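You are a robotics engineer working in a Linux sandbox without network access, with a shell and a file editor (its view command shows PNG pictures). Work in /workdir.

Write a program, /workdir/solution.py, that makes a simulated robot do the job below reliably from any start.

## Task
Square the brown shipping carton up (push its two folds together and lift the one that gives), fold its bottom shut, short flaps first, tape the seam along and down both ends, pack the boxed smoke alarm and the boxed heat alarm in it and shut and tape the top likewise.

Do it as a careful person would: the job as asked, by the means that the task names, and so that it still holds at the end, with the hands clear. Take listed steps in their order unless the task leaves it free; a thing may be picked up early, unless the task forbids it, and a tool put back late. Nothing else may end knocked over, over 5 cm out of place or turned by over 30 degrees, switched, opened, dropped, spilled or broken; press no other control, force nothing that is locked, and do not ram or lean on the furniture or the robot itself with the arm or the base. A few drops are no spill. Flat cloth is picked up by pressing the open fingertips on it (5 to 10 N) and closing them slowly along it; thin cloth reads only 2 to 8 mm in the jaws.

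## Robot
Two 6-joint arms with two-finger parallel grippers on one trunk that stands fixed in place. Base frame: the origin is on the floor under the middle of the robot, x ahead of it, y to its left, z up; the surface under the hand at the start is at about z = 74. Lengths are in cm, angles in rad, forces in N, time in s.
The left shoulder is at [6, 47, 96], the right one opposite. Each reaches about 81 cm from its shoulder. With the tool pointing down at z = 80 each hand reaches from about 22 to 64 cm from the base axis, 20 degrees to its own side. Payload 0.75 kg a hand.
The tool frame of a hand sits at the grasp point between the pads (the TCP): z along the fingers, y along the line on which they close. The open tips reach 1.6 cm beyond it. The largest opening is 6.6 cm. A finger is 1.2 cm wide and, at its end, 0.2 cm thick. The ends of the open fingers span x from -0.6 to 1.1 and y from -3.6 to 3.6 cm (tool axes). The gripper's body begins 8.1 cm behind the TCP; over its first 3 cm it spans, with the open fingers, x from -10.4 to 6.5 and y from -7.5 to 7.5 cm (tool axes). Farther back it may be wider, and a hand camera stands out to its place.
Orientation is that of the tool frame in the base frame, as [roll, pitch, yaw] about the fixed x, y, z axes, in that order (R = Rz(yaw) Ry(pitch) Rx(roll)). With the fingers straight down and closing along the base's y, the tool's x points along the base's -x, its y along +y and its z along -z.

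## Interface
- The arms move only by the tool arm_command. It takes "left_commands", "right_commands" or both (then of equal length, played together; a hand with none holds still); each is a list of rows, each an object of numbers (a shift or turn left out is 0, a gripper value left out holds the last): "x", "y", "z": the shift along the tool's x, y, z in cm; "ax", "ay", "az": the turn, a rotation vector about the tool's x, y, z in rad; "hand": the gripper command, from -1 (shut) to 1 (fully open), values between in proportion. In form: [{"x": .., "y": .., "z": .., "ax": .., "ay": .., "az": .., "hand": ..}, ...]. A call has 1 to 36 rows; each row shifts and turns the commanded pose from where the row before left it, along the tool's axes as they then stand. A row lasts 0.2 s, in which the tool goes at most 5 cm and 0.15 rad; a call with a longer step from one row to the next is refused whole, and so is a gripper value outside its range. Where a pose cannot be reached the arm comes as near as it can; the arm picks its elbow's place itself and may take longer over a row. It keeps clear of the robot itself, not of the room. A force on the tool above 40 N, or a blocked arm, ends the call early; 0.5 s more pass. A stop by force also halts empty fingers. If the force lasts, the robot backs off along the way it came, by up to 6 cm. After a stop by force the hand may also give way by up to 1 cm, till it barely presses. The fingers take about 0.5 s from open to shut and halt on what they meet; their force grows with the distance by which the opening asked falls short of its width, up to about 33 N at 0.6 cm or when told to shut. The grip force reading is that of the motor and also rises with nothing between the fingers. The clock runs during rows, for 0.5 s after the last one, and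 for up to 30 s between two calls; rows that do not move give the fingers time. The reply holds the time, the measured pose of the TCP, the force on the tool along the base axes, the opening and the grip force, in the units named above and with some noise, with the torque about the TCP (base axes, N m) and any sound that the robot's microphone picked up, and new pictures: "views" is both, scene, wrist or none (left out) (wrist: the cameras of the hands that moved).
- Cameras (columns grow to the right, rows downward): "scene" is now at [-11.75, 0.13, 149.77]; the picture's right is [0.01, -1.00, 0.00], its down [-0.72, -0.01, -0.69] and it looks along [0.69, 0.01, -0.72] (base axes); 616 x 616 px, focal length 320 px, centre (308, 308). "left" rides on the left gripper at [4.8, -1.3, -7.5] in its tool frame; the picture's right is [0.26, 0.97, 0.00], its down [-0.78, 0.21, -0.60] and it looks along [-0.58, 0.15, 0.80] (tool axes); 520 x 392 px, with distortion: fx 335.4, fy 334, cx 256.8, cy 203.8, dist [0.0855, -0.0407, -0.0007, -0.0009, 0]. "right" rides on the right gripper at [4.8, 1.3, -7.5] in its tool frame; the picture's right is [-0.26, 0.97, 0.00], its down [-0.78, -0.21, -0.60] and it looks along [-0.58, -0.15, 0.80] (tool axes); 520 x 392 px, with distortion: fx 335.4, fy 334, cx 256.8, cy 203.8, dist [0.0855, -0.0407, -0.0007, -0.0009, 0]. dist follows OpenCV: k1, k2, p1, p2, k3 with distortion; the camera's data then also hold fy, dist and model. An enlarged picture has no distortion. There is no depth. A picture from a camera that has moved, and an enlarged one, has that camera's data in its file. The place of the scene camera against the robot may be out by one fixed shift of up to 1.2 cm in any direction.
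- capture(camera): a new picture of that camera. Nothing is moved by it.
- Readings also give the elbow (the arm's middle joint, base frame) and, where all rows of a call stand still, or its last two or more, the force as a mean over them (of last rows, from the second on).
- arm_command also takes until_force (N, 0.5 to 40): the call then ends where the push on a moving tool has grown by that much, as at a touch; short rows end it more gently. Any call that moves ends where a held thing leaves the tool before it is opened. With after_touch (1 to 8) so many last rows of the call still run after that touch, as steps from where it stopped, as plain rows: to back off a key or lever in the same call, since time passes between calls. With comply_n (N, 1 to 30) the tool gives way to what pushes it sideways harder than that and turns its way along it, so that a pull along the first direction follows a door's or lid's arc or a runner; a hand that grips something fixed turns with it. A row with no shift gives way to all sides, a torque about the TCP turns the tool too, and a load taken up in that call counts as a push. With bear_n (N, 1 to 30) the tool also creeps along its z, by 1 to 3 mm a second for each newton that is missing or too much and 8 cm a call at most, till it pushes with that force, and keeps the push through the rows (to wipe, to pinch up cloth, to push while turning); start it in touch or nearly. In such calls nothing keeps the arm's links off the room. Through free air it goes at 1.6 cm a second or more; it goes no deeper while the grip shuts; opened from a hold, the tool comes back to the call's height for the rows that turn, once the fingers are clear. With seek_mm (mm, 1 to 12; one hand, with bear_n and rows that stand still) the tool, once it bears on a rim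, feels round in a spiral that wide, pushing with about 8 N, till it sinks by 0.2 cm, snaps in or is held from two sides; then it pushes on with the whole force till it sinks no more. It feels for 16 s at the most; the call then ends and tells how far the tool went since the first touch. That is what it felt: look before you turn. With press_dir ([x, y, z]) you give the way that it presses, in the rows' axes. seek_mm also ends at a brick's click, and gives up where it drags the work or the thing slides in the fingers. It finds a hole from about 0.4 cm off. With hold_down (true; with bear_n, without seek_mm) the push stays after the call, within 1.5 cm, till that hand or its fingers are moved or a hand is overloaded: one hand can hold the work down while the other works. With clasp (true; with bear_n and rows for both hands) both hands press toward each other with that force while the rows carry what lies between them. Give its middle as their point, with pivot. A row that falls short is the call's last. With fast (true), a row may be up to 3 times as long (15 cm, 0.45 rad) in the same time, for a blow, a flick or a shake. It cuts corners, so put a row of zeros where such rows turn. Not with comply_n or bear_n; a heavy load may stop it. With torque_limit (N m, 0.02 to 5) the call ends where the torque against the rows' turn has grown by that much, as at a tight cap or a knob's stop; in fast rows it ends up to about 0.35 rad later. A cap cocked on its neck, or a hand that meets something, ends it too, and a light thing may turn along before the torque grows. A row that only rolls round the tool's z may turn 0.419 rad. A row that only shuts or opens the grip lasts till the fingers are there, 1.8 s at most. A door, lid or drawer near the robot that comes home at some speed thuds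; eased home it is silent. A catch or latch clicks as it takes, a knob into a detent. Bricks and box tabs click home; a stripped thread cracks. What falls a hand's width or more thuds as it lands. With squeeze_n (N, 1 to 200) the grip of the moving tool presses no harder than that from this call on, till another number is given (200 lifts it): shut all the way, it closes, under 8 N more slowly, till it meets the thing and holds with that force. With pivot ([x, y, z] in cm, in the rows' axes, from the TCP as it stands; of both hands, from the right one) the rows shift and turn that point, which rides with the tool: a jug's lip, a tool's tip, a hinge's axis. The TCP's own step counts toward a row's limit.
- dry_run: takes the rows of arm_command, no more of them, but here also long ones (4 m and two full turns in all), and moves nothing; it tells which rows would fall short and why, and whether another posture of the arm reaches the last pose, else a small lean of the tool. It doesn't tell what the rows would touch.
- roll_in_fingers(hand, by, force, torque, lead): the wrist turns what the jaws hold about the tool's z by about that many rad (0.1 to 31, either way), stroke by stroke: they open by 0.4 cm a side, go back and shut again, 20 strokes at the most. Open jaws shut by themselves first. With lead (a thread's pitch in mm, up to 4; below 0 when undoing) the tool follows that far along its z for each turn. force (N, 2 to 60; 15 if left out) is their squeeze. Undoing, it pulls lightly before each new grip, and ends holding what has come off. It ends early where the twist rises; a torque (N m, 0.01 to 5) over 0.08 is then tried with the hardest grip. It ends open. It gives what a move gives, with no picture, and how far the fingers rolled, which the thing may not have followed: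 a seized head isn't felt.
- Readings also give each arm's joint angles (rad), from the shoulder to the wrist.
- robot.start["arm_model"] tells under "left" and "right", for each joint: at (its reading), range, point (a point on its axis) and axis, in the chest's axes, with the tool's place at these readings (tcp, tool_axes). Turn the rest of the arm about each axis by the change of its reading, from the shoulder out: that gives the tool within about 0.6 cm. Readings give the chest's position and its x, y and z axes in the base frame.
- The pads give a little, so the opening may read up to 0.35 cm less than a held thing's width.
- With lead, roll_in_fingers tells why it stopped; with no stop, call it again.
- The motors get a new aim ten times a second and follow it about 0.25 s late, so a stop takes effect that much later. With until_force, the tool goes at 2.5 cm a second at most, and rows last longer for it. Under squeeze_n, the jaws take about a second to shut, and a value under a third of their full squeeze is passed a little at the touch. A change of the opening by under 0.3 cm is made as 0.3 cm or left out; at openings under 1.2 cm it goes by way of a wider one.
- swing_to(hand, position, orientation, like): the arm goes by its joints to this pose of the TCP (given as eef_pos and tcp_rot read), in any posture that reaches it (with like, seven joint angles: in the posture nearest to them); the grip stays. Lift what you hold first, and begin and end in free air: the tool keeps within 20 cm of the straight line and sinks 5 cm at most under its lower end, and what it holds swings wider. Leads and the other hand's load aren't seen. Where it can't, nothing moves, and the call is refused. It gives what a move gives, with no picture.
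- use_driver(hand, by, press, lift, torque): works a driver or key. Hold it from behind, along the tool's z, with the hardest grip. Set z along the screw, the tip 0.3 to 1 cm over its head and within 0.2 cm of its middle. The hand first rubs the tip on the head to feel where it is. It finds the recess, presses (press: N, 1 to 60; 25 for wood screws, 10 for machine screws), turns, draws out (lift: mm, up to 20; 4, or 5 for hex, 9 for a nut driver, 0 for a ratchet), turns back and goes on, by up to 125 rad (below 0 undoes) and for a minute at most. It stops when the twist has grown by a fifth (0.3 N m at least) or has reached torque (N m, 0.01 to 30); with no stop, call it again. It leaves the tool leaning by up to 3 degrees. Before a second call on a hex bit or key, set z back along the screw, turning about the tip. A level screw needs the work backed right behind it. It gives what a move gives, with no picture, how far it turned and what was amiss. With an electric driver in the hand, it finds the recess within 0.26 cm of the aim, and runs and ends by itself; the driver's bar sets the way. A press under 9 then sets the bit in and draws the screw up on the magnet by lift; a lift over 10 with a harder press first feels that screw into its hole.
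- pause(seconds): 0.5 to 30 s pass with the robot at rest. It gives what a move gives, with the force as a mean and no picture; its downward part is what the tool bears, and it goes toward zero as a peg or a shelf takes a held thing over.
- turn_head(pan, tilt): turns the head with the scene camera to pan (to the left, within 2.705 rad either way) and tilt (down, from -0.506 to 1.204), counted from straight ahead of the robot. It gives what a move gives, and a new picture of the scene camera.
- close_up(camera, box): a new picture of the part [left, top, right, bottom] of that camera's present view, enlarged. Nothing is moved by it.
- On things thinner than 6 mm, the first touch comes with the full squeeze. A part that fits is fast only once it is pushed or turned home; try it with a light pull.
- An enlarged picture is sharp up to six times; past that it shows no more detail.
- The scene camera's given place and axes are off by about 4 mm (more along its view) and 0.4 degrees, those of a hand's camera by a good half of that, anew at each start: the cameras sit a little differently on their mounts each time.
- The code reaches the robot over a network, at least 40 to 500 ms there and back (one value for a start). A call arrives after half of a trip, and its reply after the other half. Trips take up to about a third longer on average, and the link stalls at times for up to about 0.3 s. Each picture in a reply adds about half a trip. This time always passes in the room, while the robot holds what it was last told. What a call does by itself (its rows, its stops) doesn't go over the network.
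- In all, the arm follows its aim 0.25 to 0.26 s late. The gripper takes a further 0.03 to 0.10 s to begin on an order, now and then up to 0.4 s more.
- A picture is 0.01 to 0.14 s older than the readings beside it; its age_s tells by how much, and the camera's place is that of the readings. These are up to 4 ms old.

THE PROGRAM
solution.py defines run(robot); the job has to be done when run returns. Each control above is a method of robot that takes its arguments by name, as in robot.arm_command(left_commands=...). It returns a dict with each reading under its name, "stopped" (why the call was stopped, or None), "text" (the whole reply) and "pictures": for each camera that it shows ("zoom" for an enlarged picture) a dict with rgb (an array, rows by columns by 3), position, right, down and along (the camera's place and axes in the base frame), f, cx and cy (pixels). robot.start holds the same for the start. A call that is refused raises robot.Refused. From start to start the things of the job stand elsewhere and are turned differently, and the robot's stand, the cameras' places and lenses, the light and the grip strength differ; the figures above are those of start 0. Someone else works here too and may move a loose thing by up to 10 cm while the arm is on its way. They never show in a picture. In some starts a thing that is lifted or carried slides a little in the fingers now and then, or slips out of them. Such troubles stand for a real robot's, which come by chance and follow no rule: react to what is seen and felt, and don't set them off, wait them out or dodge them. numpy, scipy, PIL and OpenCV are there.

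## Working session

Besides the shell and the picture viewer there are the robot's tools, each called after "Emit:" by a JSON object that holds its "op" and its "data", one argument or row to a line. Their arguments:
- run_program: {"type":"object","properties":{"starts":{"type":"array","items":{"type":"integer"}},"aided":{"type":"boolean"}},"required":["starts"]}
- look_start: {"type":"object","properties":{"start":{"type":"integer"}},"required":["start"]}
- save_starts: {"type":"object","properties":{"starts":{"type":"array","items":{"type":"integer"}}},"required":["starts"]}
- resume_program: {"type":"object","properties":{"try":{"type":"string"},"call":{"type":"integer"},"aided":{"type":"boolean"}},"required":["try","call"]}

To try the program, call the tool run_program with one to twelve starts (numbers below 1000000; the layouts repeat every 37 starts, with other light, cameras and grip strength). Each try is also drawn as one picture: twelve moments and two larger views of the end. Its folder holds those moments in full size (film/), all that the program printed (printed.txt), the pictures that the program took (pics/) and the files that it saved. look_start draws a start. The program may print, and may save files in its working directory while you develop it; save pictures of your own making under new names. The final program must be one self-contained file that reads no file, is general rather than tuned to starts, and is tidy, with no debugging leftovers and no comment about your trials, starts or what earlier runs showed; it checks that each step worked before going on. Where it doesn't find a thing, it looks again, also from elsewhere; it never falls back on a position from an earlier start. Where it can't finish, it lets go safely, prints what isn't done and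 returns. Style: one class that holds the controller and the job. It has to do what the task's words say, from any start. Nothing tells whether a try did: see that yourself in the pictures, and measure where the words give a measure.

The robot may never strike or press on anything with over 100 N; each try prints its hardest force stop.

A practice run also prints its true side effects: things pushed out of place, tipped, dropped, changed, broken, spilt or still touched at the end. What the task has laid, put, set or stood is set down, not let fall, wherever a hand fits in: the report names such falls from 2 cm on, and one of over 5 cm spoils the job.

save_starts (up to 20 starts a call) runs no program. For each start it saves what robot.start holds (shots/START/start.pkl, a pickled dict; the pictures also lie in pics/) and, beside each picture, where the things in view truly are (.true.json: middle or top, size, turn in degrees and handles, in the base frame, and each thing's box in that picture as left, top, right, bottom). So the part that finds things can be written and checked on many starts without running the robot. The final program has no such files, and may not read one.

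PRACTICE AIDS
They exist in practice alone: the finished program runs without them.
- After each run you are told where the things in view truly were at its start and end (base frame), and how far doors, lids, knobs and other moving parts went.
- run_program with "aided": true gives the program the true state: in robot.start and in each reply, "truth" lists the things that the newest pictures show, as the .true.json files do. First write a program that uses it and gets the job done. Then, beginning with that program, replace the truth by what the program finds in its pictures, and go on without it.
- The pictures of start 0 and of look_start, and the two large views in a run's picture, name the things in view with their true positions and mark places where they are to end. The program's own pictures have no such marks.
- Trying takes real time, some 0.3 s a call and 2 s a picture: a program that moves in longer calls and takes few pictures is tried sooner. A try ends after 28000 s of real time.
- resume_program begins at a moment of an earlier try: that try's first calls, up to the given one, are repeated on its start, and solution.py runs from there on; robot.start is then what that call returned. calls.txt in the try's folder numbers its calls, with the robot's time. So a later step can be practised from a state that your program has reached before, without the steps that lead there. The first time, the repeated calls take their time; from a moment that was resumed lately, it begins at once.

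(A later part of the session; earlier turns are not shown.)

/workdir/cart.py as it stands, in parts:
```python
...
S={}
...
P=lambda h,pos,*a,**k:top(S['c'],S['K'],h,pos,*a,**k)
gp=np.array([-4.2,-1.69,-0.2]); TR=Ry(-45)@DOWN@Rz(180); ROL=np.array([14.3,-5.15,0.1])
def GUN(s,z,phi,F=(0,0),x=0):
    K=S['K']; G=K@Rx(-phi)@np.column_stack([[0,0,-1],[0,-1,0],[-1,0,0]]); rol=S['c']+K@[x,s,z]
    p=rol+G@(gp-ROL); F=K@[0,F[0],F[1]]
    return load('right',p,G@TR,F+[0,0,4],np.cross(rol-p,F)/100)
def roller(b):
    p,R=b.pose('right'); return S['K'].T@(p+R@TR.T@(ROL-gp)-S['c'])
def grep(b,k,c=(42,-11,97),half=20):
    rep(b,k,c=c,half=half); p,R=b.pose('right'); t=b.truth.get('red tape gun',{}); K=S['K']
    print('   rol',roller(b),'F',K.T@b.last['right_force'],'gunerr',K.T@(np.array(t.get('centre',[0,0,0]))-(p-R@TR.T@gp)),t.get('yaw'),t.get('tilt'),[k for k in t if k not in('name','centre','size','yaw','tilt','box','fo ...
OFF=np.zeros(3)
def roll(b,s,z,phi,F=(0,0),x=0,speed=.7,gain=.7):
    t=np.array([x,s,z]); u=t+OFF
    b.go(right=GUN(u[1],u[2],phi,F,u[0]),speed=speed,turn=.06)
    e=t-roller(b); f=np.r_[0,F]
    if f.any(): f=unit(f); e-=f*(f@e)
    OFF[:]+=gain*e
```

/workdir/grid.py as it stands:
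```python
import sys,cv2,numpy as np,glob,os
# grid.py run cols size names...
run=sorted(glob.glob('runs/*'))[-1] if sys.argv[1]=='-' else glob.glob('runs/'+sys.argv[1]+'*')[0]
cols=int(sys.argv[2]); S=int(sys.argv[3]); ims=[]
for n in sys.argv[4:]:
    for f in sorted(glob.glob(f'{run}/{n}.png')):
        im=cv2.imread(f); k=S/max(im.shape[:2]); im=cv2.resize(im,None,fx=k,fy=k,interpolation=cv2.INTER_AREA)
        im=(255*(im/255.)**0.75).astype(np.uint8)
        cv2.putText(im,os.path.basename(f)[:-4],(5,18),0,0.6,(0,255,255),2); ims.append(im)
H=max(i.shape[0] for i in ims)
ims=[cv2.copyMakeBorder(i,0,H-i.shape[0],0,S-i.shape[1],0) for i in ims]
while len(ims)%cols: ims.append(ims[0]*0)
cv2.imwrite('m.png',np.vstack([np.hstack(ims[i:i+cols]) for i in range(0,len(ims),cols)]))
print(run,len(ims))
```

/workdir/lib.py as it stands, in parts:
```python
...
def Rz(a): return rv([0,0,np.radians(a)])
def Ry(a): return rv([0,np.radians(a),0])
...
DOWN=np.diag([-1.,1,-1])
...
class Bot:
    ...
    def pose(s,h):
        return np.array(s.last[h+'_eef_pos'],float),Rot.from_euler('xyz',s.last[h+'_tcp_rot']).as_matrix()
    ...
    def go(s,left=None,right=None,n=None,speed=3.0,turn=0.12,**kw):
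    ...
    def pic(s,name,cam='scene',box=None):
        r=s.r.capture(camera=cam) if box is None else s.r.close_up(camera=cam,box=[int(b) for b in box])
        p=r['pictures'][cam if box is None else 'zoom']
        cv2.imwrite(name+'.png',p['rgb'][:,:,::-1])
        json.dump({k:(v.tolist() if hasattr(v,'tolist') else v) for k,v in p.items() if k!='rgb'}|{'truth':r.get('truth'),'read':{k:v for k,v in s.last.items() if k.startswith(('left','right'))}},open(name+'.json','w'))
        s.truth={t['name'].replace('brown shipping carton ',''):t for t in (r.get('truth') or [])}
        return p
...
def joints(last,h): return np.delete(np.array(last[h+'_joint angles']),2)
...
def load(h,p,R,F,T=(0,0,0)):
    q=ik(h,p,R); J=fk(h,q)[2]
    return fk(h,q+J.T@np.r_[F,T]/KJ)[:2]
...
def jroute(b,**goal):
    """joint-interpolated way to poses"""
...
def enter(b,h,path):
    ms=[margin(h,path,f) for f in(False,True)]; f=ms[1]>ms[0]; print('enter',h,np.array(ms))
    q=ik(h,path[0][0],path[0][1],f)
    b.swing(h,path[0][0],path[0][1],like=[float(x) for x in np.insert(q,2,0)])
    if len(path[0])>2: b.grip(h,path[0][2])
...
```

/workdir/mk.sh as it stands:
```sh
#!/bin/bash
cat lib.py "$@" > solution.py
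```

View /workdir/m.png

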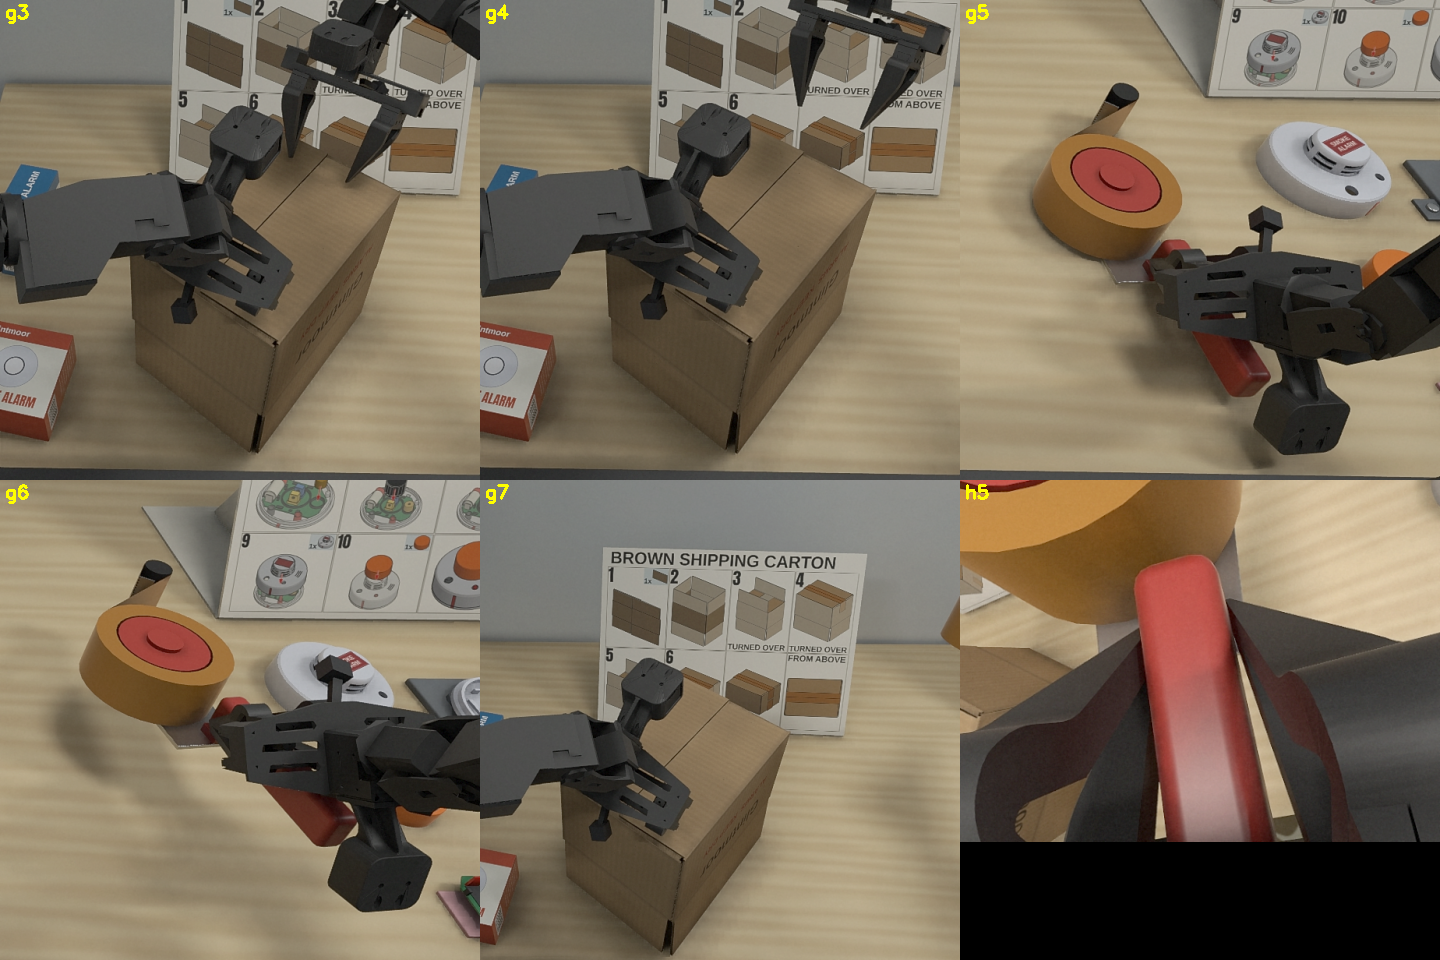

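```bash
cd /workdir
sed -i 's/TR=Ry(-45)@DOWN@Rz(180);/TR=Ry(-50)@DOWN@Rz(180);/' cart.py
cat > e19.py <<'EOF'
def run(robot):
    b=Bot(robot)
    S['c']=np.array([38.95,-10.0,94.95]); S['K']=Rz(51.5)
    jroute(b,right=GUN(-20,6,-5))
    for i in range(2): roll(b,-16,3,-5,speed=1.5)
    grep(b,'0'); print(OFF,b.truth['red tape gun']); b.pic('h0','right')
    for i in range(2): roll(b,-15.5,-4.5,-5,speed=1.5)
    roll(b,-13.4,-4.5,-5,(5,0)); roll(b,-13.4,-3,-5,(5,0)); grep(b,'1')
    for z in(-1.5,0,1.2): roll(b,-13.4,z,-5,(4,0))
    grep(b,'2')
    for s in(-12,-10.5,-9.5): roll(b,s,2,-5)
    grep(b,'3')
    roll(b,-8,1.55,0,(0,-5)); grep(b,'4')
    for s in(-6,-4,-2): roll(b,s,1.55,0,(0,-5))
    grep(b,'5'); b.pic('h5','right'); print(OFF)
    b.go(left=(b.pose('left')[0]+S['K']@[0,2,3],None),speed=1); grep(b,'6')
    b.go(left=(b.pose('left')[0]+S['K']@[4,4,10],None),speed=1.5); grep(b,'7'); print(b.cmd)
EOF
./mk.sh cart.py e19.py
```

```text
(no output)
```

Emit:
{"op": "resume_program", "data": {
  "try": "043_start15",
  "call": 133,
  "aided": true
}}

```text
start 15: the program crashed; ended at 236 s after 0 calls; force stops 0; side effects: shipper back bottom is still touched; shipper front bottom is still touched; sh gun is still touched; picture: runs/044_start15/film.png
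truly, at the start (base frame, cm): brown shipping carton middle [42.2, -13.6, 74.2], turned -95.0 degrees; boxed smoke alarm middle [35.0, 18.5, 79.2], turned -89.0 degrees; brown shipping carton inside top [36.5, -13.0, 82.8], turned -95.0 degrees; boxed heat alarm middle [52.0, 17.8, 79.2], turned -13.0 degrees; brown shipping carton left bottom flap middle [32.3, -9.1, 74.9], turned to 0.0 degrees (shut 90.0, open 0.0); brown shipping carton front bottom flap middle [31.6, -12.5, 74.2], turned to 0.0 degrees (shut 90.0, open 0.0); brown shipping carton left wall middle [42.5, -10.1, 74.9], turned to 2.0 degrees (shut 90.0, open 0.0); brown shipping carton back bottom flap middle [30.0, -29.5, 75.2], turned to 0.0 degrees (shut 90.0, open 0.0); brown shipping carton back wall middle [40.6, -30.5, 75.2], turned to 178.0 degrees (shut 90.0, open 0.0); brown shipping carton left top flap middle [52.7, -11.0, 74.9], turned to 0.0 degrees (shut 90.0, open 0.0); brown shipping carton front top flap middle [52.8, -14.6, 74.2], turned to 0.0 degrees (shut 90.0, open 0.0); brown shipping carton back top flap middle [51.2, -31.5, 75.2], turned to 0.0 degrees (shut 90.0, open 0.0)
truly, at the end (base frame, cm): brown shipping carton middle [33.3, -16.6, 88.9], turned -39.0 degrees; boxed smoke alarm middle [30.8, 16.6, 76.6], turned -102.0 degrees; brown shipping carton inside top [38.7, -9.8, 94.6], turned -39.0 degrees; boxed heat alarm middle [52.0, 17.8, 79.2], turned -13.0 degrees; brown shipping carton left bottom flap middle [32.7, -5.2, 94.8], turned to 89.9 degrees (shut 90.0, open 0.0); red tape gun middle [44.3, -47.6, 107.6], turned -4.0 degrees; brown shipping carton left wall middle [29.4, -2.4, 88.9], turned to 87.7 degrees (shut 90.0, open 0.0); brown shipping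 carton front bottom flap middle [36.0, -13.2, 95.2], turned to 90.2 degrees (shut 90.0, open 0.0); brown shipping carton back bottom flap middle [41.9, -6.8, 95.2], turned to 90.1 degrees (shut 90.0, open 0.0); brown shipping carton back wall middle [44.6, -3.5, 88.9], turned to 92.3 degrees (shut 90.0, open 0.0); brown shipping carton right bottom flap middle [45.2, -14.8, 94.8], turned to 89.9 degrees (shut 90.0, open 0.0); brown shipping carton left top flap middle [29.4, -2.4, 78.6], turned to 0.0 degrees (shut 90.0, open 0.0); brown shipping carton front top flap middle [33.1, -16.8, 78.3], turned to -3.4 degrees (shut 90.0, open 0.0); brown shipping carton right wall middle [48.5, -17.6, 88.9], turned to 87.7 degrees (shut 90.0, open 0.0); brown shipping carton right top flap middle [48.4, -17.7, 78.6], turned to -0.0 degrees (shut 90.0, open 0.0); orange dust cap middle [38.5, -75.5, 75.0], turned -90.0 degrees
truly, parts that move: brown shipping carton left bottom flap turns from 90 (shut) to 0 (open) degrees: 0 at the start, 0 to 90 on the way, 89.9 at the end; brown shipping carton front bottom flap turns from 90 (shut) to 0 (open) degrees: 0 at the start, 0 to 90.3 on the way, 90.2 at the end; brown shipping carton left wall turns from 90 (shut) to 0 (open) degrees: 2 at the start, 2 to 88.5 on the way, 87.7 at the end; brown shipping carton back bottom flap turns from 90 (shut) to 0 (open) degrees: 0 at the start, 0 to 90.3 on the way, 90.1 at the end; brown shipping carton back wall turns from 90 (shut) to 0 (open) degrees: 178 at the start, 91.5 to 178 on the way, 92.3 at the end; brown shipping carton left top flap turns from 90 (shut) to 0 (open) degrees: 0 at the start, 0 to 0 on the way, 0 at the end; brown shipping carton front top flap turns from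 90 (shut) to 0 (open) degrees: 0 at the start, -3.4 to 3.7 on the way, -3.4 at the end; brown shipping carton back top flap turns from 90 (shut) to 0 (open) degrees: 0 at the start, 0 to 0 on the way, 0 at the end
Traceback (most recent call last):
  File "solution.py", line 189, in run
    jroute(b,right=GUN(-20,6,-5))
                   ~~~^^^^^^^^^^
  File "solution.py", line 173, in GUN
    return load('right',p,G@TR,F+[0,0,4],np.cross(rol-p,F)/100)
  File "solution.py", line 113, in load
    q=ik(h,p,R); J=fk(h,q)[2]
                   ~~^^^^^
  File "solution.py", line 87, in fk
    a=np.asarray(q)*SG[h]; e=np.eye(3)
      ~~~~~~~~~~~~~^~~~~~
TypeError: unsupported operand type(s) for *: 'NoneType' and 'float'
```

```bash
cd /workdir; python3 grid.py - 5 340 'g?' 'h?'; tail -2 runs/044*/calls.txt
```

```text
132 235.4 s close_up
133 236.0 s captureTraceback (most recent call last):
  File "/workdir/grid.py", line 10, in <module>
    H=max(i.shape[0] for i in ims)
ValueError: max() iterable argument is empty
```

View /workdir/m.png

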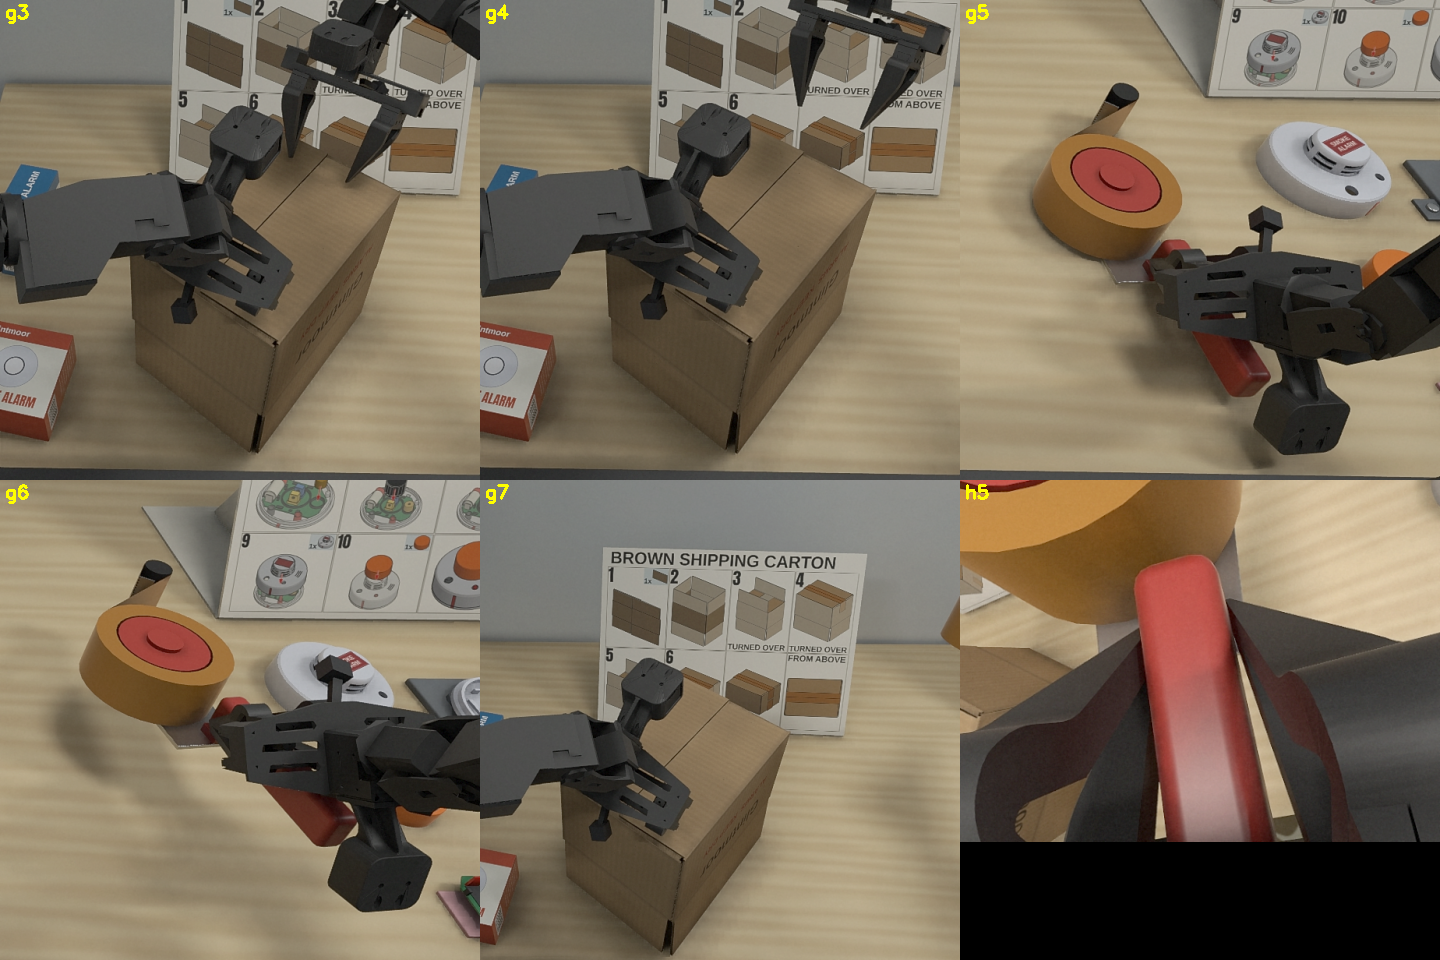

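```bash
cd /workdir; python3 - <<'EOF'
s=open('e19.py').read()
s=s.replace("jroute(b,right=GUN(-20,6,-5))","print(joints(b.last,'right')); p,R=GUN(-17,2,0); jroute(b,right=(p+[-3,-12,0],R))")
s=s.replace("roll(b,-16,3,-5,speed=1.5)","roll(b,-16,1,-5,speed=1.5)")
open('e19.py','w').write(s)
EOF
./mk.sh cart.py e19.py
```

```text
(no output)
```

Emit:
{"op": "resume_program", "data": {
  "try": "043_start15",
  "call": 133,
  "aided": true
}}

```text
start 15: the program ran to its end; ended at 285 s after 31 calls; force stops 0; side effects: sh gun is still touched; picture: runs/045_start15/film.png
truly, at the start (base frame, cm): brown shipping carton middle [42.2, -13.6, 74.2], turned -95.0 degrees; boxed smoke alarm middle [35.0, 18.5, 79.2], turned -89.0 degrees; brown shipping carton inside top [36.5, -13.0, 82.8], turned -95.0 degrees; boxed heat alarm middle [52.0, 17.8, 79.2], turned -13.0 degrees; brown shipping carton left bottom flap middle [32.3, -9.1, 74.9], turned to 0.0 degrees (shut 90.0, open 0.0); brown shipping carton front bottom flap middle [31.6, -12.5, 74.2], turned to 0.0 degrees (shut 90.0, open 0.0); brown shipping carton left wall middle [42.5, -10.1, 74.9], turned to 2.0 degrees (shut 90.0, open 0.0); brown shipping carton back bottom flap middle [30.0, -29.5, 75.2], turned to 0.0 degrees (shut 90.0, open 0.0); brown shipping carton back wall middle [40.6, -30.5, 75.2], turned to 178.0 degrees (shut 90.0, open 0.0); brown shipping carton left top flap middle [52.7, -11.0, 74.9], turned to 0.0 degrees (shut 90.0, open 0.0); brown shipping carton front top flap middle [52.8, -14.6, 74.2], turned to 0.0 degrees (shut 90.0, open 0.0); brown shipping carton back top flap middle [51.2, -31.5, 75.2], turned to 0.0 degrees (shut 90.0, open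 0.0)
truly, at the end (base frame, cm): brown shipping carton middle [30.8, -15.7, 88.9], turned -46.0 degrees; boxed smoke alarm middle [30.8, 16.6, 76.6], turned -102.0 degrees; brown shipping carton inside top [37.1, -9.7, 94.6], turned -46.0 degrees; boxed heat alarm middle [52.0, 17.8, 79.2], turned -13.0 degrees; red tape gun middle [44.0, -14.4, 110.8], turned -60.0 degrees; brown shipping carton left bottom flap middle [31.8, -4.4, 94.8], turned to 89.9 degrees (shut 90.0, open 0.0); brown shipping carton left wall middle [28.9, -1.1, 88.9], turned to 87.7 degrees (shut 90.0, open 0.0); brown shipping carton back bottom flap middle [40.7, -7.2, 95.2], turned to 90.2 degrees (shut 90.0, open 0.0); brown shipping carton front bottom flap middle [34.0, -12.7, 95.2], turned to 90.2 degrees (shut 90.0, open 0.0); brown shipping carton right bottom flap middle [42.9, -15.5, 94.8], turned to 89.9 degrees (shut 90.0, open 0.0); brown shipping carton back wall middle [43.8, -4.2, 88.9], turned to 92.3 degrees (shut 90.0, open 0.0); brown shipping carton left top flap middle [28.9, -1.1, 78.6], turned to 0.0 degrees (shut 90.0, open 0.0); brown shipping carton right wall middle [45.8, -18.8, 88.9], turned to 87.7 degrees (shut 90.0, open 0.0); brown shipping carton front top flap middle [30.8, -15.7, 78.3], turned to -0.1 degrees (shut 90.0, open 0.0); carton leaflet middle [72.9, -21.8, 87.3], turned -92.0 degrees
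truly, parts that move: brown shipping carton left bottom flap turns from 90 (shut) to 0 (open) degrees: 0 at the start, 0 to 90 on the way, 89.9 at the end; brown shipping carton front bottom flap turns from 90 (shut) to 0 (open) degrees: 0 at the start, 0 to 90.3 on the way, 90.2 at the end; brown shipping carton left wall turns from 90 (shut) to 0 (open) degrees: 2 at the start, 2 to 87.7 on the way, 87.7 at the end; brown shipping carton back bottom flap turns from 90 (shut) to 0 (open) degrees: 0 at the start, 0 to 90.2 on the way, 90.2 at the end; brown shipping carton back wall turns from 90 (shut) to 0 (open) degrees: 178 at the start, 92.3 to 178 on the way, 92.3 at the end; brown shipping carton left top flap turns from 90 (shut) to 0 (open) degrees: 0 at the start, 0 to 0 on the way, 0 at the end; brown shipping carton front top flap turns from 90 (shut) to 0 (open) degrees: 0 at the start, -3.5 to 0 on the way, -0.1 at the end; brown shipping carton back top flap turns from 90 (shut) to 0 (open) degrees: 0 at the start, 0 to 0 on the way, 0 at the end
[-0.16 -0.46  2.09  0.22  0.87  3.05]
0 [33.3, -16.6, 88.9] -39.0 87.7 B [90.0, 90.0, 90.3, 90.1] T [-3.5, None] [] 
   rol [  0.16 -16.38   0.5 ] F [12.75 -9.92  4.  ] gunerr [-0.31  0.01 -0.42] 148.0 89 ['handles']
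[-0.33  0.65 -0.41] {'name': 'red tape gun', 'centre': [56.7, -24.3, 108.8], 'size': [30.7, 12.5, 5.8], 'yaw': 148.0, 'tilt': 89, 'foot_top_z': [92.9, 124.7], 'handles': [[56.1, -23.6, 118.3]]}
  TEXT heard: rip
1 [33.2, -16.6, 88.9] -39.0 87.7 B [90.0, 90.0, 90.3, 90.0] T [-3.5, None] [] 
   rol [ -0.03 -12.92  -3.47] F [  3.95  -5.93 -10.1 ] gunerr [-0.3   0.04 -0.28] 158.0 89 ['handles']
  TEXT heard: rip
2 [33.2, -16.5, 88.9] -39.0 87.7 B [90.0, 90.0, 90.3, 90.1] T [-3.5, None] [] 
   rol [  0.21 -12.15   1.73] F [-2.3  -0.17 -6.4 ] gunerr [-0.22 -0.01 -0.35] 141.0 90 ['handles']
3 [33.2, -16.5, 88.9] -39.0 87.7 B [90.0, 90.0, 90.3, 90.1] T [-3.5, None] [] 
   rol [-0.11 -9.5   1.99] F [15.42 -8.94  4.4 ] gunerr [-0.25 -0.02 -0.34] 146.0 90 ['handles']
  TEXT heard: snap, rip
4 [33.2, -16.5, 88.9] -39.0 87.7 B [90.0, 90.0, 90.3, 90.2] T [-3.5, None] [] 
   rol [-0.09 -8.37  1.81] F [12.1  -6.22  8.4 ] gunerr [-0.29 -0.03 -0.32] -34.0 90 ['handles']
  TEXT heard: rip
  TEXT heard: rip
  TEXT heard: rip
5 [33.2, -16.5, 88.9] -39.0 87.7 B [90.0, 90.0, 90.3, 90.2] T [-3.5, None] [] 
   rol [-0.   -1.98  1.74] F [12.17 -3.09  7.9 ] gunerr [-0.23 -0.09 -0.17] -33.0 90 ['handles']
[-0.52  1.14 -0.16]
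6 [31.1, -15.5, 88.9] -46.0 87.7 B [90.0, 90.0, 90.3, 90.2] T [-1.9, None] [] 
   rol [ 0.02 -1.62  1.68] F [ 9.78 -2.82  4.6 ] gunerr [-0.27 -0.01 -0.19] -57.0 90 ['handles']
7 [30.8, -15.7, 88.9] -46.0 87.7 B [89.9, 89.9, 90.2, 90.2] T [-0.1, None] [] 
   rol [-0.01 -1.6   1.69] F [ 7.15 -2.24  4.7 ] gunerr [-0.32 -0.09 -0.2 ] -60.0 90 ['handles']
{'left': (array([ 29.14,   2.2 , 107.23]), array([[-0.66,  0.6 ,  0.45],
       [ 0.48,  0.8 , -0.36],
       [-0.58, -0.03, -0.82]])), 'right': (array([ 42.22, -12.88, 114.69]), array([[-0.47, -0.79,  0.4 ],
       [-0.61,  0.62,  0.5 ],
       [-0.64, -0.01, -0.77]]))}
```

```bash
cd /workdir; python3 grid.py - 5 340 'g?' 'h?'; tail -2 runs/045*/calls.txt
```

```text
runs/045_start15 10
163 284.1 s arm_command
164 284.5 s close_up
```

View /workdir/m.png

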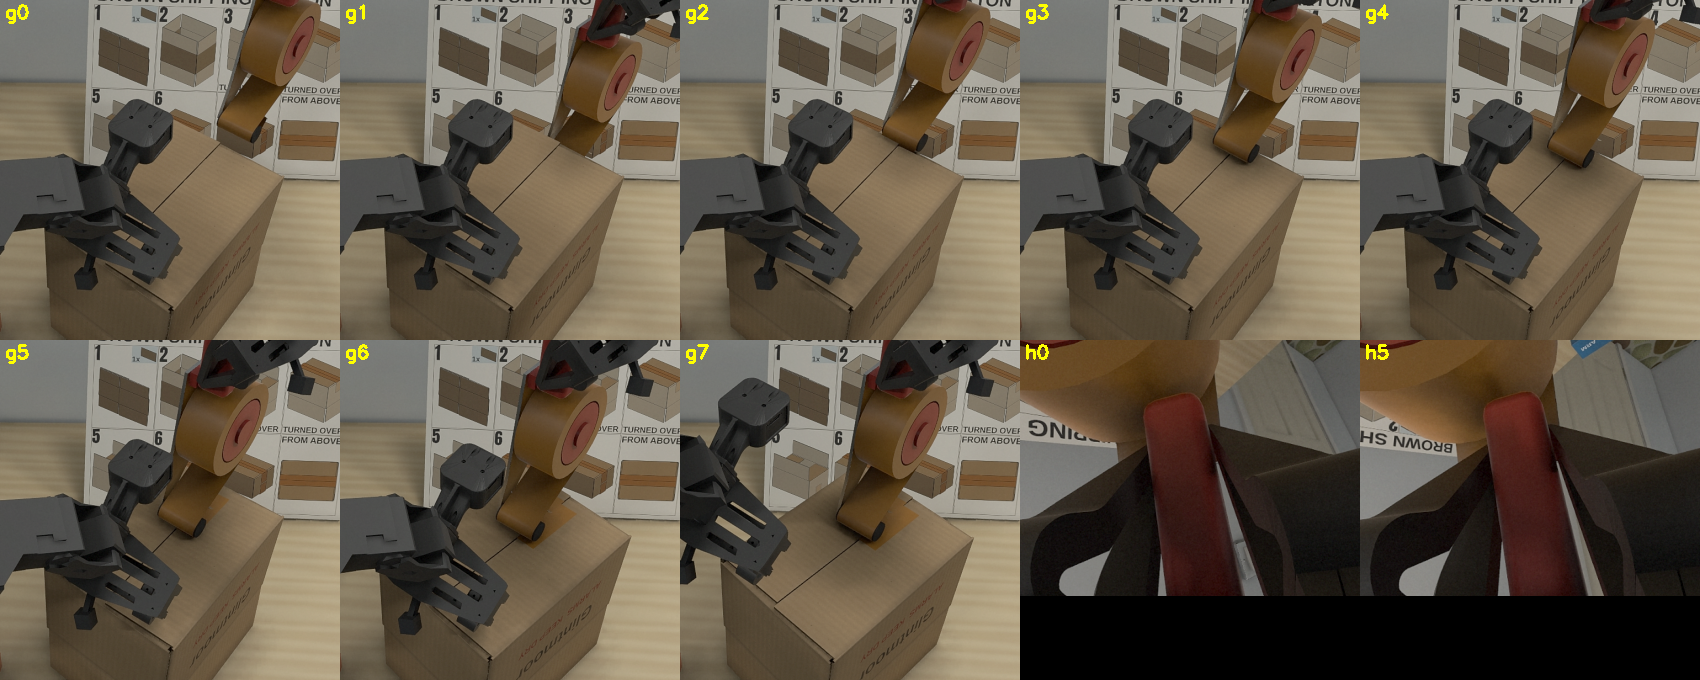

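```bash
cd /workdir
python3 - <<'EOF'
import cv2,numpy as np
ims=[cv2.imread(f'runs/045_start15/g{i}.png') for i in(2,4,7)]
print(ims[0].shape)
H=ims[0].shape[0]
out=[cv2.resize(i[int(.25*H):int(.7*H),int(.45*H):int(.9*H)],(560,560),interpolation=cv2.INTER_CUBIC) for i in ims]
cv2.imwrite('m.png',(255*(np.hstack(out)/255.)**.7).astype(np.uint8))
EOF
cat runs/045_start15/calls.txt | tail -32 | tr '\n' ';'
```

```text
(616, 616, 3)
133 236.0 s capture;134 244.3 s arm_command;135 249.7 s arm_command;136 252.4 s arm_command;137 253.4 s arm_command;138 253.8 s capture;139 254.3 s close_up;140 254.9 s capture;141 256.8 s arm_command;142 257.9 s arm_command;143 260.0 s arm_command;144 261.3 s arm_command;145 261.7 s close_up;146 263.4 s arm_command;147 264.6 s arm_command;148 265.9 s arm_command;149 266.3 s close_up;150 267.8 s arm_command;151 269.3 s arm_command;152 270.6 s arm_command;153 271.0 s close_up;154 273.1 s arm_command;155 273.5 s close_up;156 275.3 s arm_command;157 277.0 s arm_command;158 278.5 s arm_command;159 278.9 s close_up;160 279.5 s capture;161 281.3 s arm_command;162 281.7 s close_up;163 284.1 s arm_command;164 284.5 s close_up;
```

View /workdir/m.png

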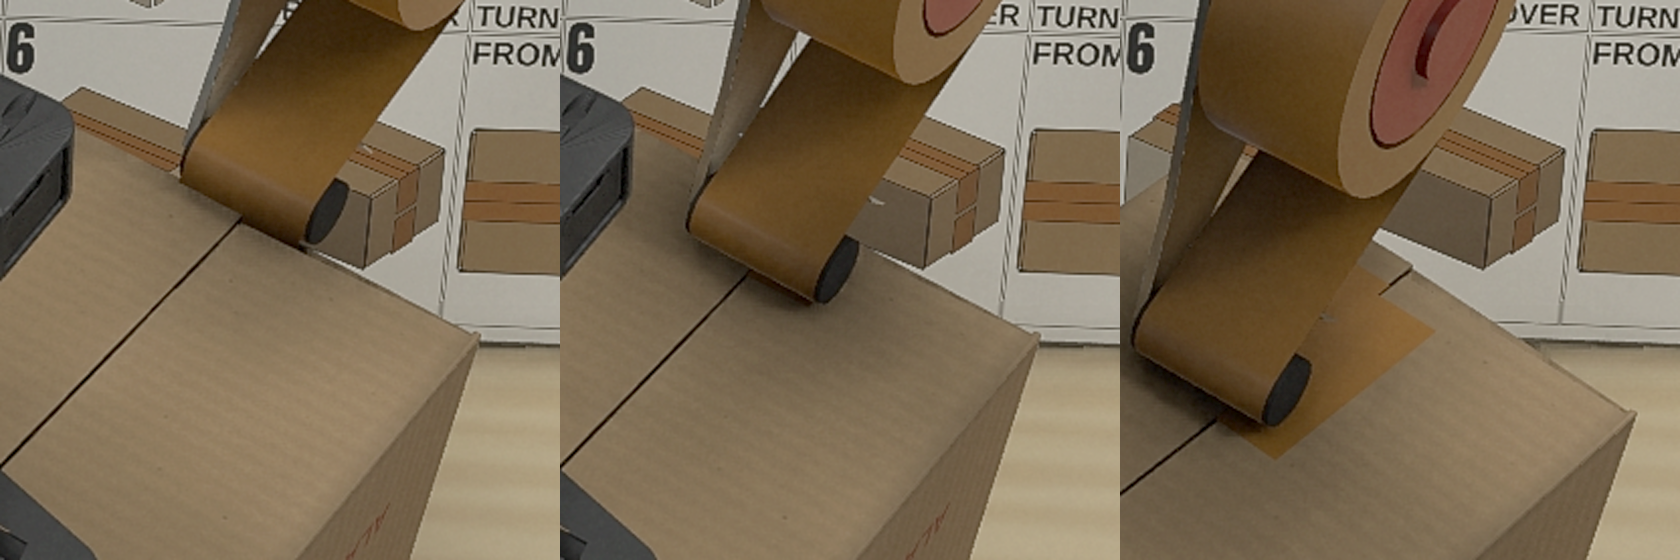

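```bash
cd /workdir; cat > e20.py <<'EOF'
def run(robot):
    b=Bot(robot)
    S['c']=np.array([37.35,-9.95,94.95]); S['K']=Rz(44)
    b.go(left=(b.pose('left')[0]+[-3,12,5],None))
    r=roller(b); print(r); b.cmd['right']=GUN(r[1],1.55,0,(0,-5),r[0])
    def st(k,*a,**kw):
        roll(b,*a,**kw); print(k,a,roller(b),b.last.get('sound'))
    for z in(2.2,3,4,5,6,7,8): st('up',r[1],z,0)
    grep(b,'0')
    st('dn',r[1],3,0); st('dn',r[1],1.55,0,(0,-5))
    for s in(0,2,4): st('go',s,1.55,0,(0,-5))
    grep(b,'1')
    for ph in(-10,-20,-28,-35): st('tilt',4,1.55,ph,(0,-5))
    grep(b,'2')
    for s in(5,6,7,8,9,10): st('fw',s,2.6,-30)
    grep(b,'3')
EOF
./mk.sh cart.py e20.py
```

```text
(no output)
```

Emit:
{"op": "resume_program", "data": {
  "try": "045_start15",
  "call": 164,
  "aided": true
}}

```text
start 15: the program ran to its end; ended at 323 s after 28 calls; force stops 0; side effects: sh gun is still touched; picture: runs/046_start15/film.png
truly, at the start (base frame, cm): brown shipping carton middle [42.2, -13.6, 74.2], turned -95.0 degrees; boxed smoke alarm middle [35.0, 18.5, 79.2], turned -89.0 degrees; brown shipping carton inside top [36.5, -13.0, 82.8], turned -95.0 degrees; boxed heat alarm middle [52.0, 17.8, 79.2], turned -13.0 degrees; brown shipping carton left bottom flap middle [32.3, -9.1, 74.9], turned to 0.0 degrees (shut 90.0, open 0.0); brown shipping carton front bottom flap middle [31.6, -12.5, 74.2], turned to 0.0 degrees (shut 90.0, open 0.0); brown shipping carton left wall middle [42.5, -10.1, 74.9], turned to 2.0 degrees (shut 90.0, open 0.0); brown shipping carton back bottom flap middle [30.0, -29.5, 75.2], turned to 0.0 degrees (shut 90.0, open 0.0); brown shipping carton back wall middle [40.6, -30.5, 75.2],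 turned to 178.0 degrees (shut 90.0, open 0.0); brown shipping carton left top flap middle [52.7, -11.0, 74.9], turned to 0.0 degrees (shut 90.0, open 0.0); brown shipping carton front top flap middle [52.8, -14.6, 74.2], turned to 0.0 degrees (shut 90.0, open 0.0); brown shipping carton back top flap middle [51.2, -31.5, 75.2], turned to 0.0 degrees (shut 90.0, open 0.0)
truly, at the end (base frame, cm): brown shipping carton middle [30.4, -16.1, 88.9], turned -46.0 degrees; boxed smoke alarm middle [30.8, 16.6, 76.6], turned -102.0 degrees; brown shipping carton inside top [36.7, -10.1, 94.6], turned -46.0 degrees; boxed heat alarm middle [52.0, 17.8, 79.2], turned -13.0 degrees; red tape gun middle [38.9, -10.1, 107.0], turned 142.0 degrees; brown shipping carton back bottom flap middle [40.3, -7.6, 95.2], turned to 90.0 degrees (shut 90.0, open 0.0); brown shipping carton front bottom flap middle [33.6, -13.1, 95.2], turned to 89.9 degrees (shut 90.0, open 0.0); brown shipping carton right bottom flap middle [42.5, -15.9, 94.8], turned to 89.7 degrees (shut 90.0, open 0.0); brown shipping carton left bottom flap middle [31.4, -4.8, 94.8], turned to 89.7 degrees (shut 90.0, open 0.0); brown shipping carton back wall middle [43.4, -4.6, 88.9], turned to 92.3 degrees (shut 90.0, open 0.0); brown shipping carton right wall middle [45.4, -19.1, 88.9], turned to 87.7 degrees (shut 90.0, open 0.0); brown shipping carton left wall middle [28.5, -1.5, 88.9], turned to 87.7 degrees (shut 90.0, open 0.0); brown shipping carton front top flap middle [30.5, -16.1, 78.3], turned to 0.8 degrees (shut 90.0, open 0.0); brown shipping carton left top flap middle [28.5, -1.5, 78.7], turned to 0.0 degrees (shut 90.0, open 0.0)
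truly, parts that move: brown shipping carton left bottom flap turns from 90 (shut) to 0 (open) degrees: 0 at the start, 0 to 90 on the way, 89.7 at the end; brown shipping carton front bottom flap turns from 90 (shut) to 0 (open) degrees: 0 at the start, 0 to 90.3 on the way, 89.9 at the end; brown shipping carton left wall turns from 90 (shut) to 0 (open) degrees: 2 at the start, 2 to 87.7 on the way, 87.7 at the end; brown shipping carton back bottom flap turns from 90 (shut) to 0 (open) degrees: 0 at the start, 0 to 90.2 on the way, 90 at the end; brown shipping carton back wall turns from 90 (shut) to 0 (open) degrees: 178 at the start, 92.3 to 178 on the way, 92.3 at the end; brown shipping carton left top flap turns from 90 (shut) to 0 (open) degrees: 0 at the start, 0 to 0 on the way, 0 at the end; brown shipping carton front top flap turns from 90 (shut) to 0 (open) degrees: 0 at the start, -3.5 to 0.8 on the way, 0.8 at the end; brown shipping carton back top flap turns from 90 (shut) to 0 (open) degrees: 0 at the start, 0 to 0 on the way, 0 at the end
[ 1.3  -2.76  1.72]
up (np.float64(-2.7600373179254287), 2.2, 0) [ 0.23 -2.7   2.09] None
up (np.float64(-2.7600373179254287), 3, 0) [-0.24 -2.75  2.47] None
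up (np.float64(-2.7600373179254287), 4, 0) [-0.11 -2.69  4.46] None
up (np.float64(-2.7600373179254287), 5, 0) [-0.11 -2.71  5.64] None
up (np.float64(-2.7600373179254287), 6, 0) [-0.04 -2.7   6.36] None
up (np.float64(-2.7600373179254287), 7, 0) [ 0.07 -2.73  7.09] None
up (np.float64(-2.7600373179254287), 8, 0) [-0.02 -2.72  8.04] None
0 [30.5, -16.1, 88.9] -46.0 87.7 B [89.7, 89.7, 90.0, 90.0] T [0.6, None] [] 
   rol [-0.02 -2.72  8.04] F [-11.76   1.35 -13.8 ] gunerr [-0.19 -0.14 -0.23] -6.0 91 ['handles']
dn (np.float64(-2.7600373179254287), 3, 0) [ 0.25 -2.82  2.15] None
dn (np.float64(-2.7600373179254287), 1.55, 0, (0, -5)) [ 0.15 -2.9   1.73] None
  TEXT heard: rip
go (0, 1.55, 0, (0, -5)) [-0.3  -0.61  1.69] None
  TEXT heard: rip
go (2, 1.55, 0, (0, -5)) [-0.49  1.88  1.68] None
go (4, 1.55, 0, (0, -5)) [-0.76  4.14  1.66] None
1 [30.4, -16.1, 88.9] -46.0 87.7 B [89.7, 89.7, 90.0, 90.0] T [0.8, None] [] 
   rol [-0.76  4.14  1.66] F [-8.59 -2.13 -6.7 ] gunerr [-0.21 -0.13 -0.12] -38.0 90 ['handles']
tilt (4, 1.55, -10, (0, -5)) [-0.07  4.08  1.85] None
  TEXT heard: rip
tilt (4, 1.55, -20, (0, -5)) [0.18 3.83 1.99] None
tilt (4, 1.55, -28, (0, -5)) [0.18 3.86 2.09] None
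tilt (4, 1.55, -35, (0, -5)) [0.15 4.03 2.07] None
2 [30.4, -16.1, 88.9] -46.0 87.7 B [89.7, 89.7, 89.9, 90.0] T [0.8, None] [] 
   rol [0.15 4.03 2.07] F [0.91 0.51 3.6 ] gunerr [-0.39  0.21 -0.56] 141.0 90 ['handles']
  TEXT heard: rip
fw (5, 2.6, -30) [-0.58  5.43  1.92] None
fw (6, 2.6, -30) [-0.3   6.03  2.48] None
fw (7, 2.6, -30) [-0.05  7.1   2.5 ] None
fw (8, 2.6, -30) [0.05 7.87 2.73] None
fw (9, 2.6, -30) [-0.07  9.    2.72] None
fw (10, 2.6, -30) [-0.17 10.    2.59] None
3 [30.4, -16.1, 88.9] -46.0 87.7 B [89.7, 89.7, 89.9, 90.0] T [0.8, None] [] 
   rol [-0.17 10.    2.59] F [15.55 -3.34  0.3 ] gunerr [-0.43  0.2  -0.49] 142.0 89 ['handles']
```

```bash
cd /workdir; python3 grid.py - 4 420 'g?'
```

```text
runs/046_start15 4
```

View /workdir/m.png

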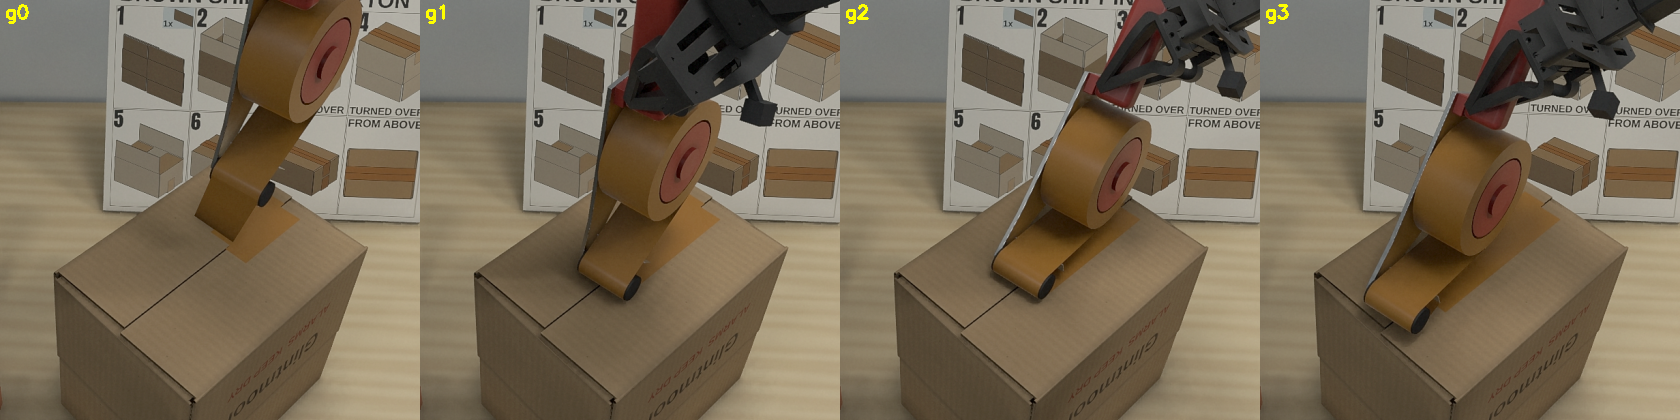

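```bash
cd /workdir
cat >> cart.py <<'EOF'
def side(pos,F=None,az=10,t=40):
    K=S['K']; R=K@Rz(az)@Ry(t)@Rz(180)@DOWN; p=S['c']+K@np.array(pos,float)-R@[0.4,0,1.6]
    if F is not None: p,R=load('left',p,R,K@np.array(F,float))
    return p,R,-1
EOF
cat > e20.py <<'EOF'
def run(robot):
    b=Bot(robot)
    S['c']=np.array([36.95,-10.3,94.95]); S['K']=Rz(44)
    r=roller(b); print(r); b.cmd['right']=GUN(r[1],2.6,-30,(0,0),r[0])
    def st(k,*a,**kw):
        roll(b,*a,**kw); print(k,a,roller(b))
    st('up',8.5,2.6,0); st('press',8.5,1.55,10,(0,-5)); grep(b,'0',c=(34,-6,97))
    ws=[side([12,8,12]),side([6,3,4]),side([6,3,.6],(0,0,-10))]
    enter(b,'left',ws); b.go(left=ws[1:],speed=1.5); grep(b,'1',c=(34,-6,97))
    st('go',10.5,1.55,30,(0,-5)); st('go',12,1.55,48,(0,-5)); grep(b,'2',c=(34,-6,97))
    st('edge',12.9,1.2,50,(-2,-4)); st('edge',13.3,.4,50,(-4,-2)); grep(b,'3',c=(34,-6,97))
    for z in(-1,-2.5,-4,-5): st('dn',13.3,z,50,(-5,0))
    grep(b,'4',c=(34,-6,97))
    for ph in(43,36,29,22,15): st('cut',13.3+max(0,(36-ph)*.035),-5,ph,(-4,0))
    grep(b,'5',c=(34,-6,97))
    st('off',17,-5,25); grep(b,'6',c=(34,-6,97)); st('off',17,3,25); grep(b,'7',c=(34,-6,97))
EOF
./mk.sh cart.py e20.py; tail -1 runs/046*/calls.txt
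```

```text
192 322.8 s close_up
```

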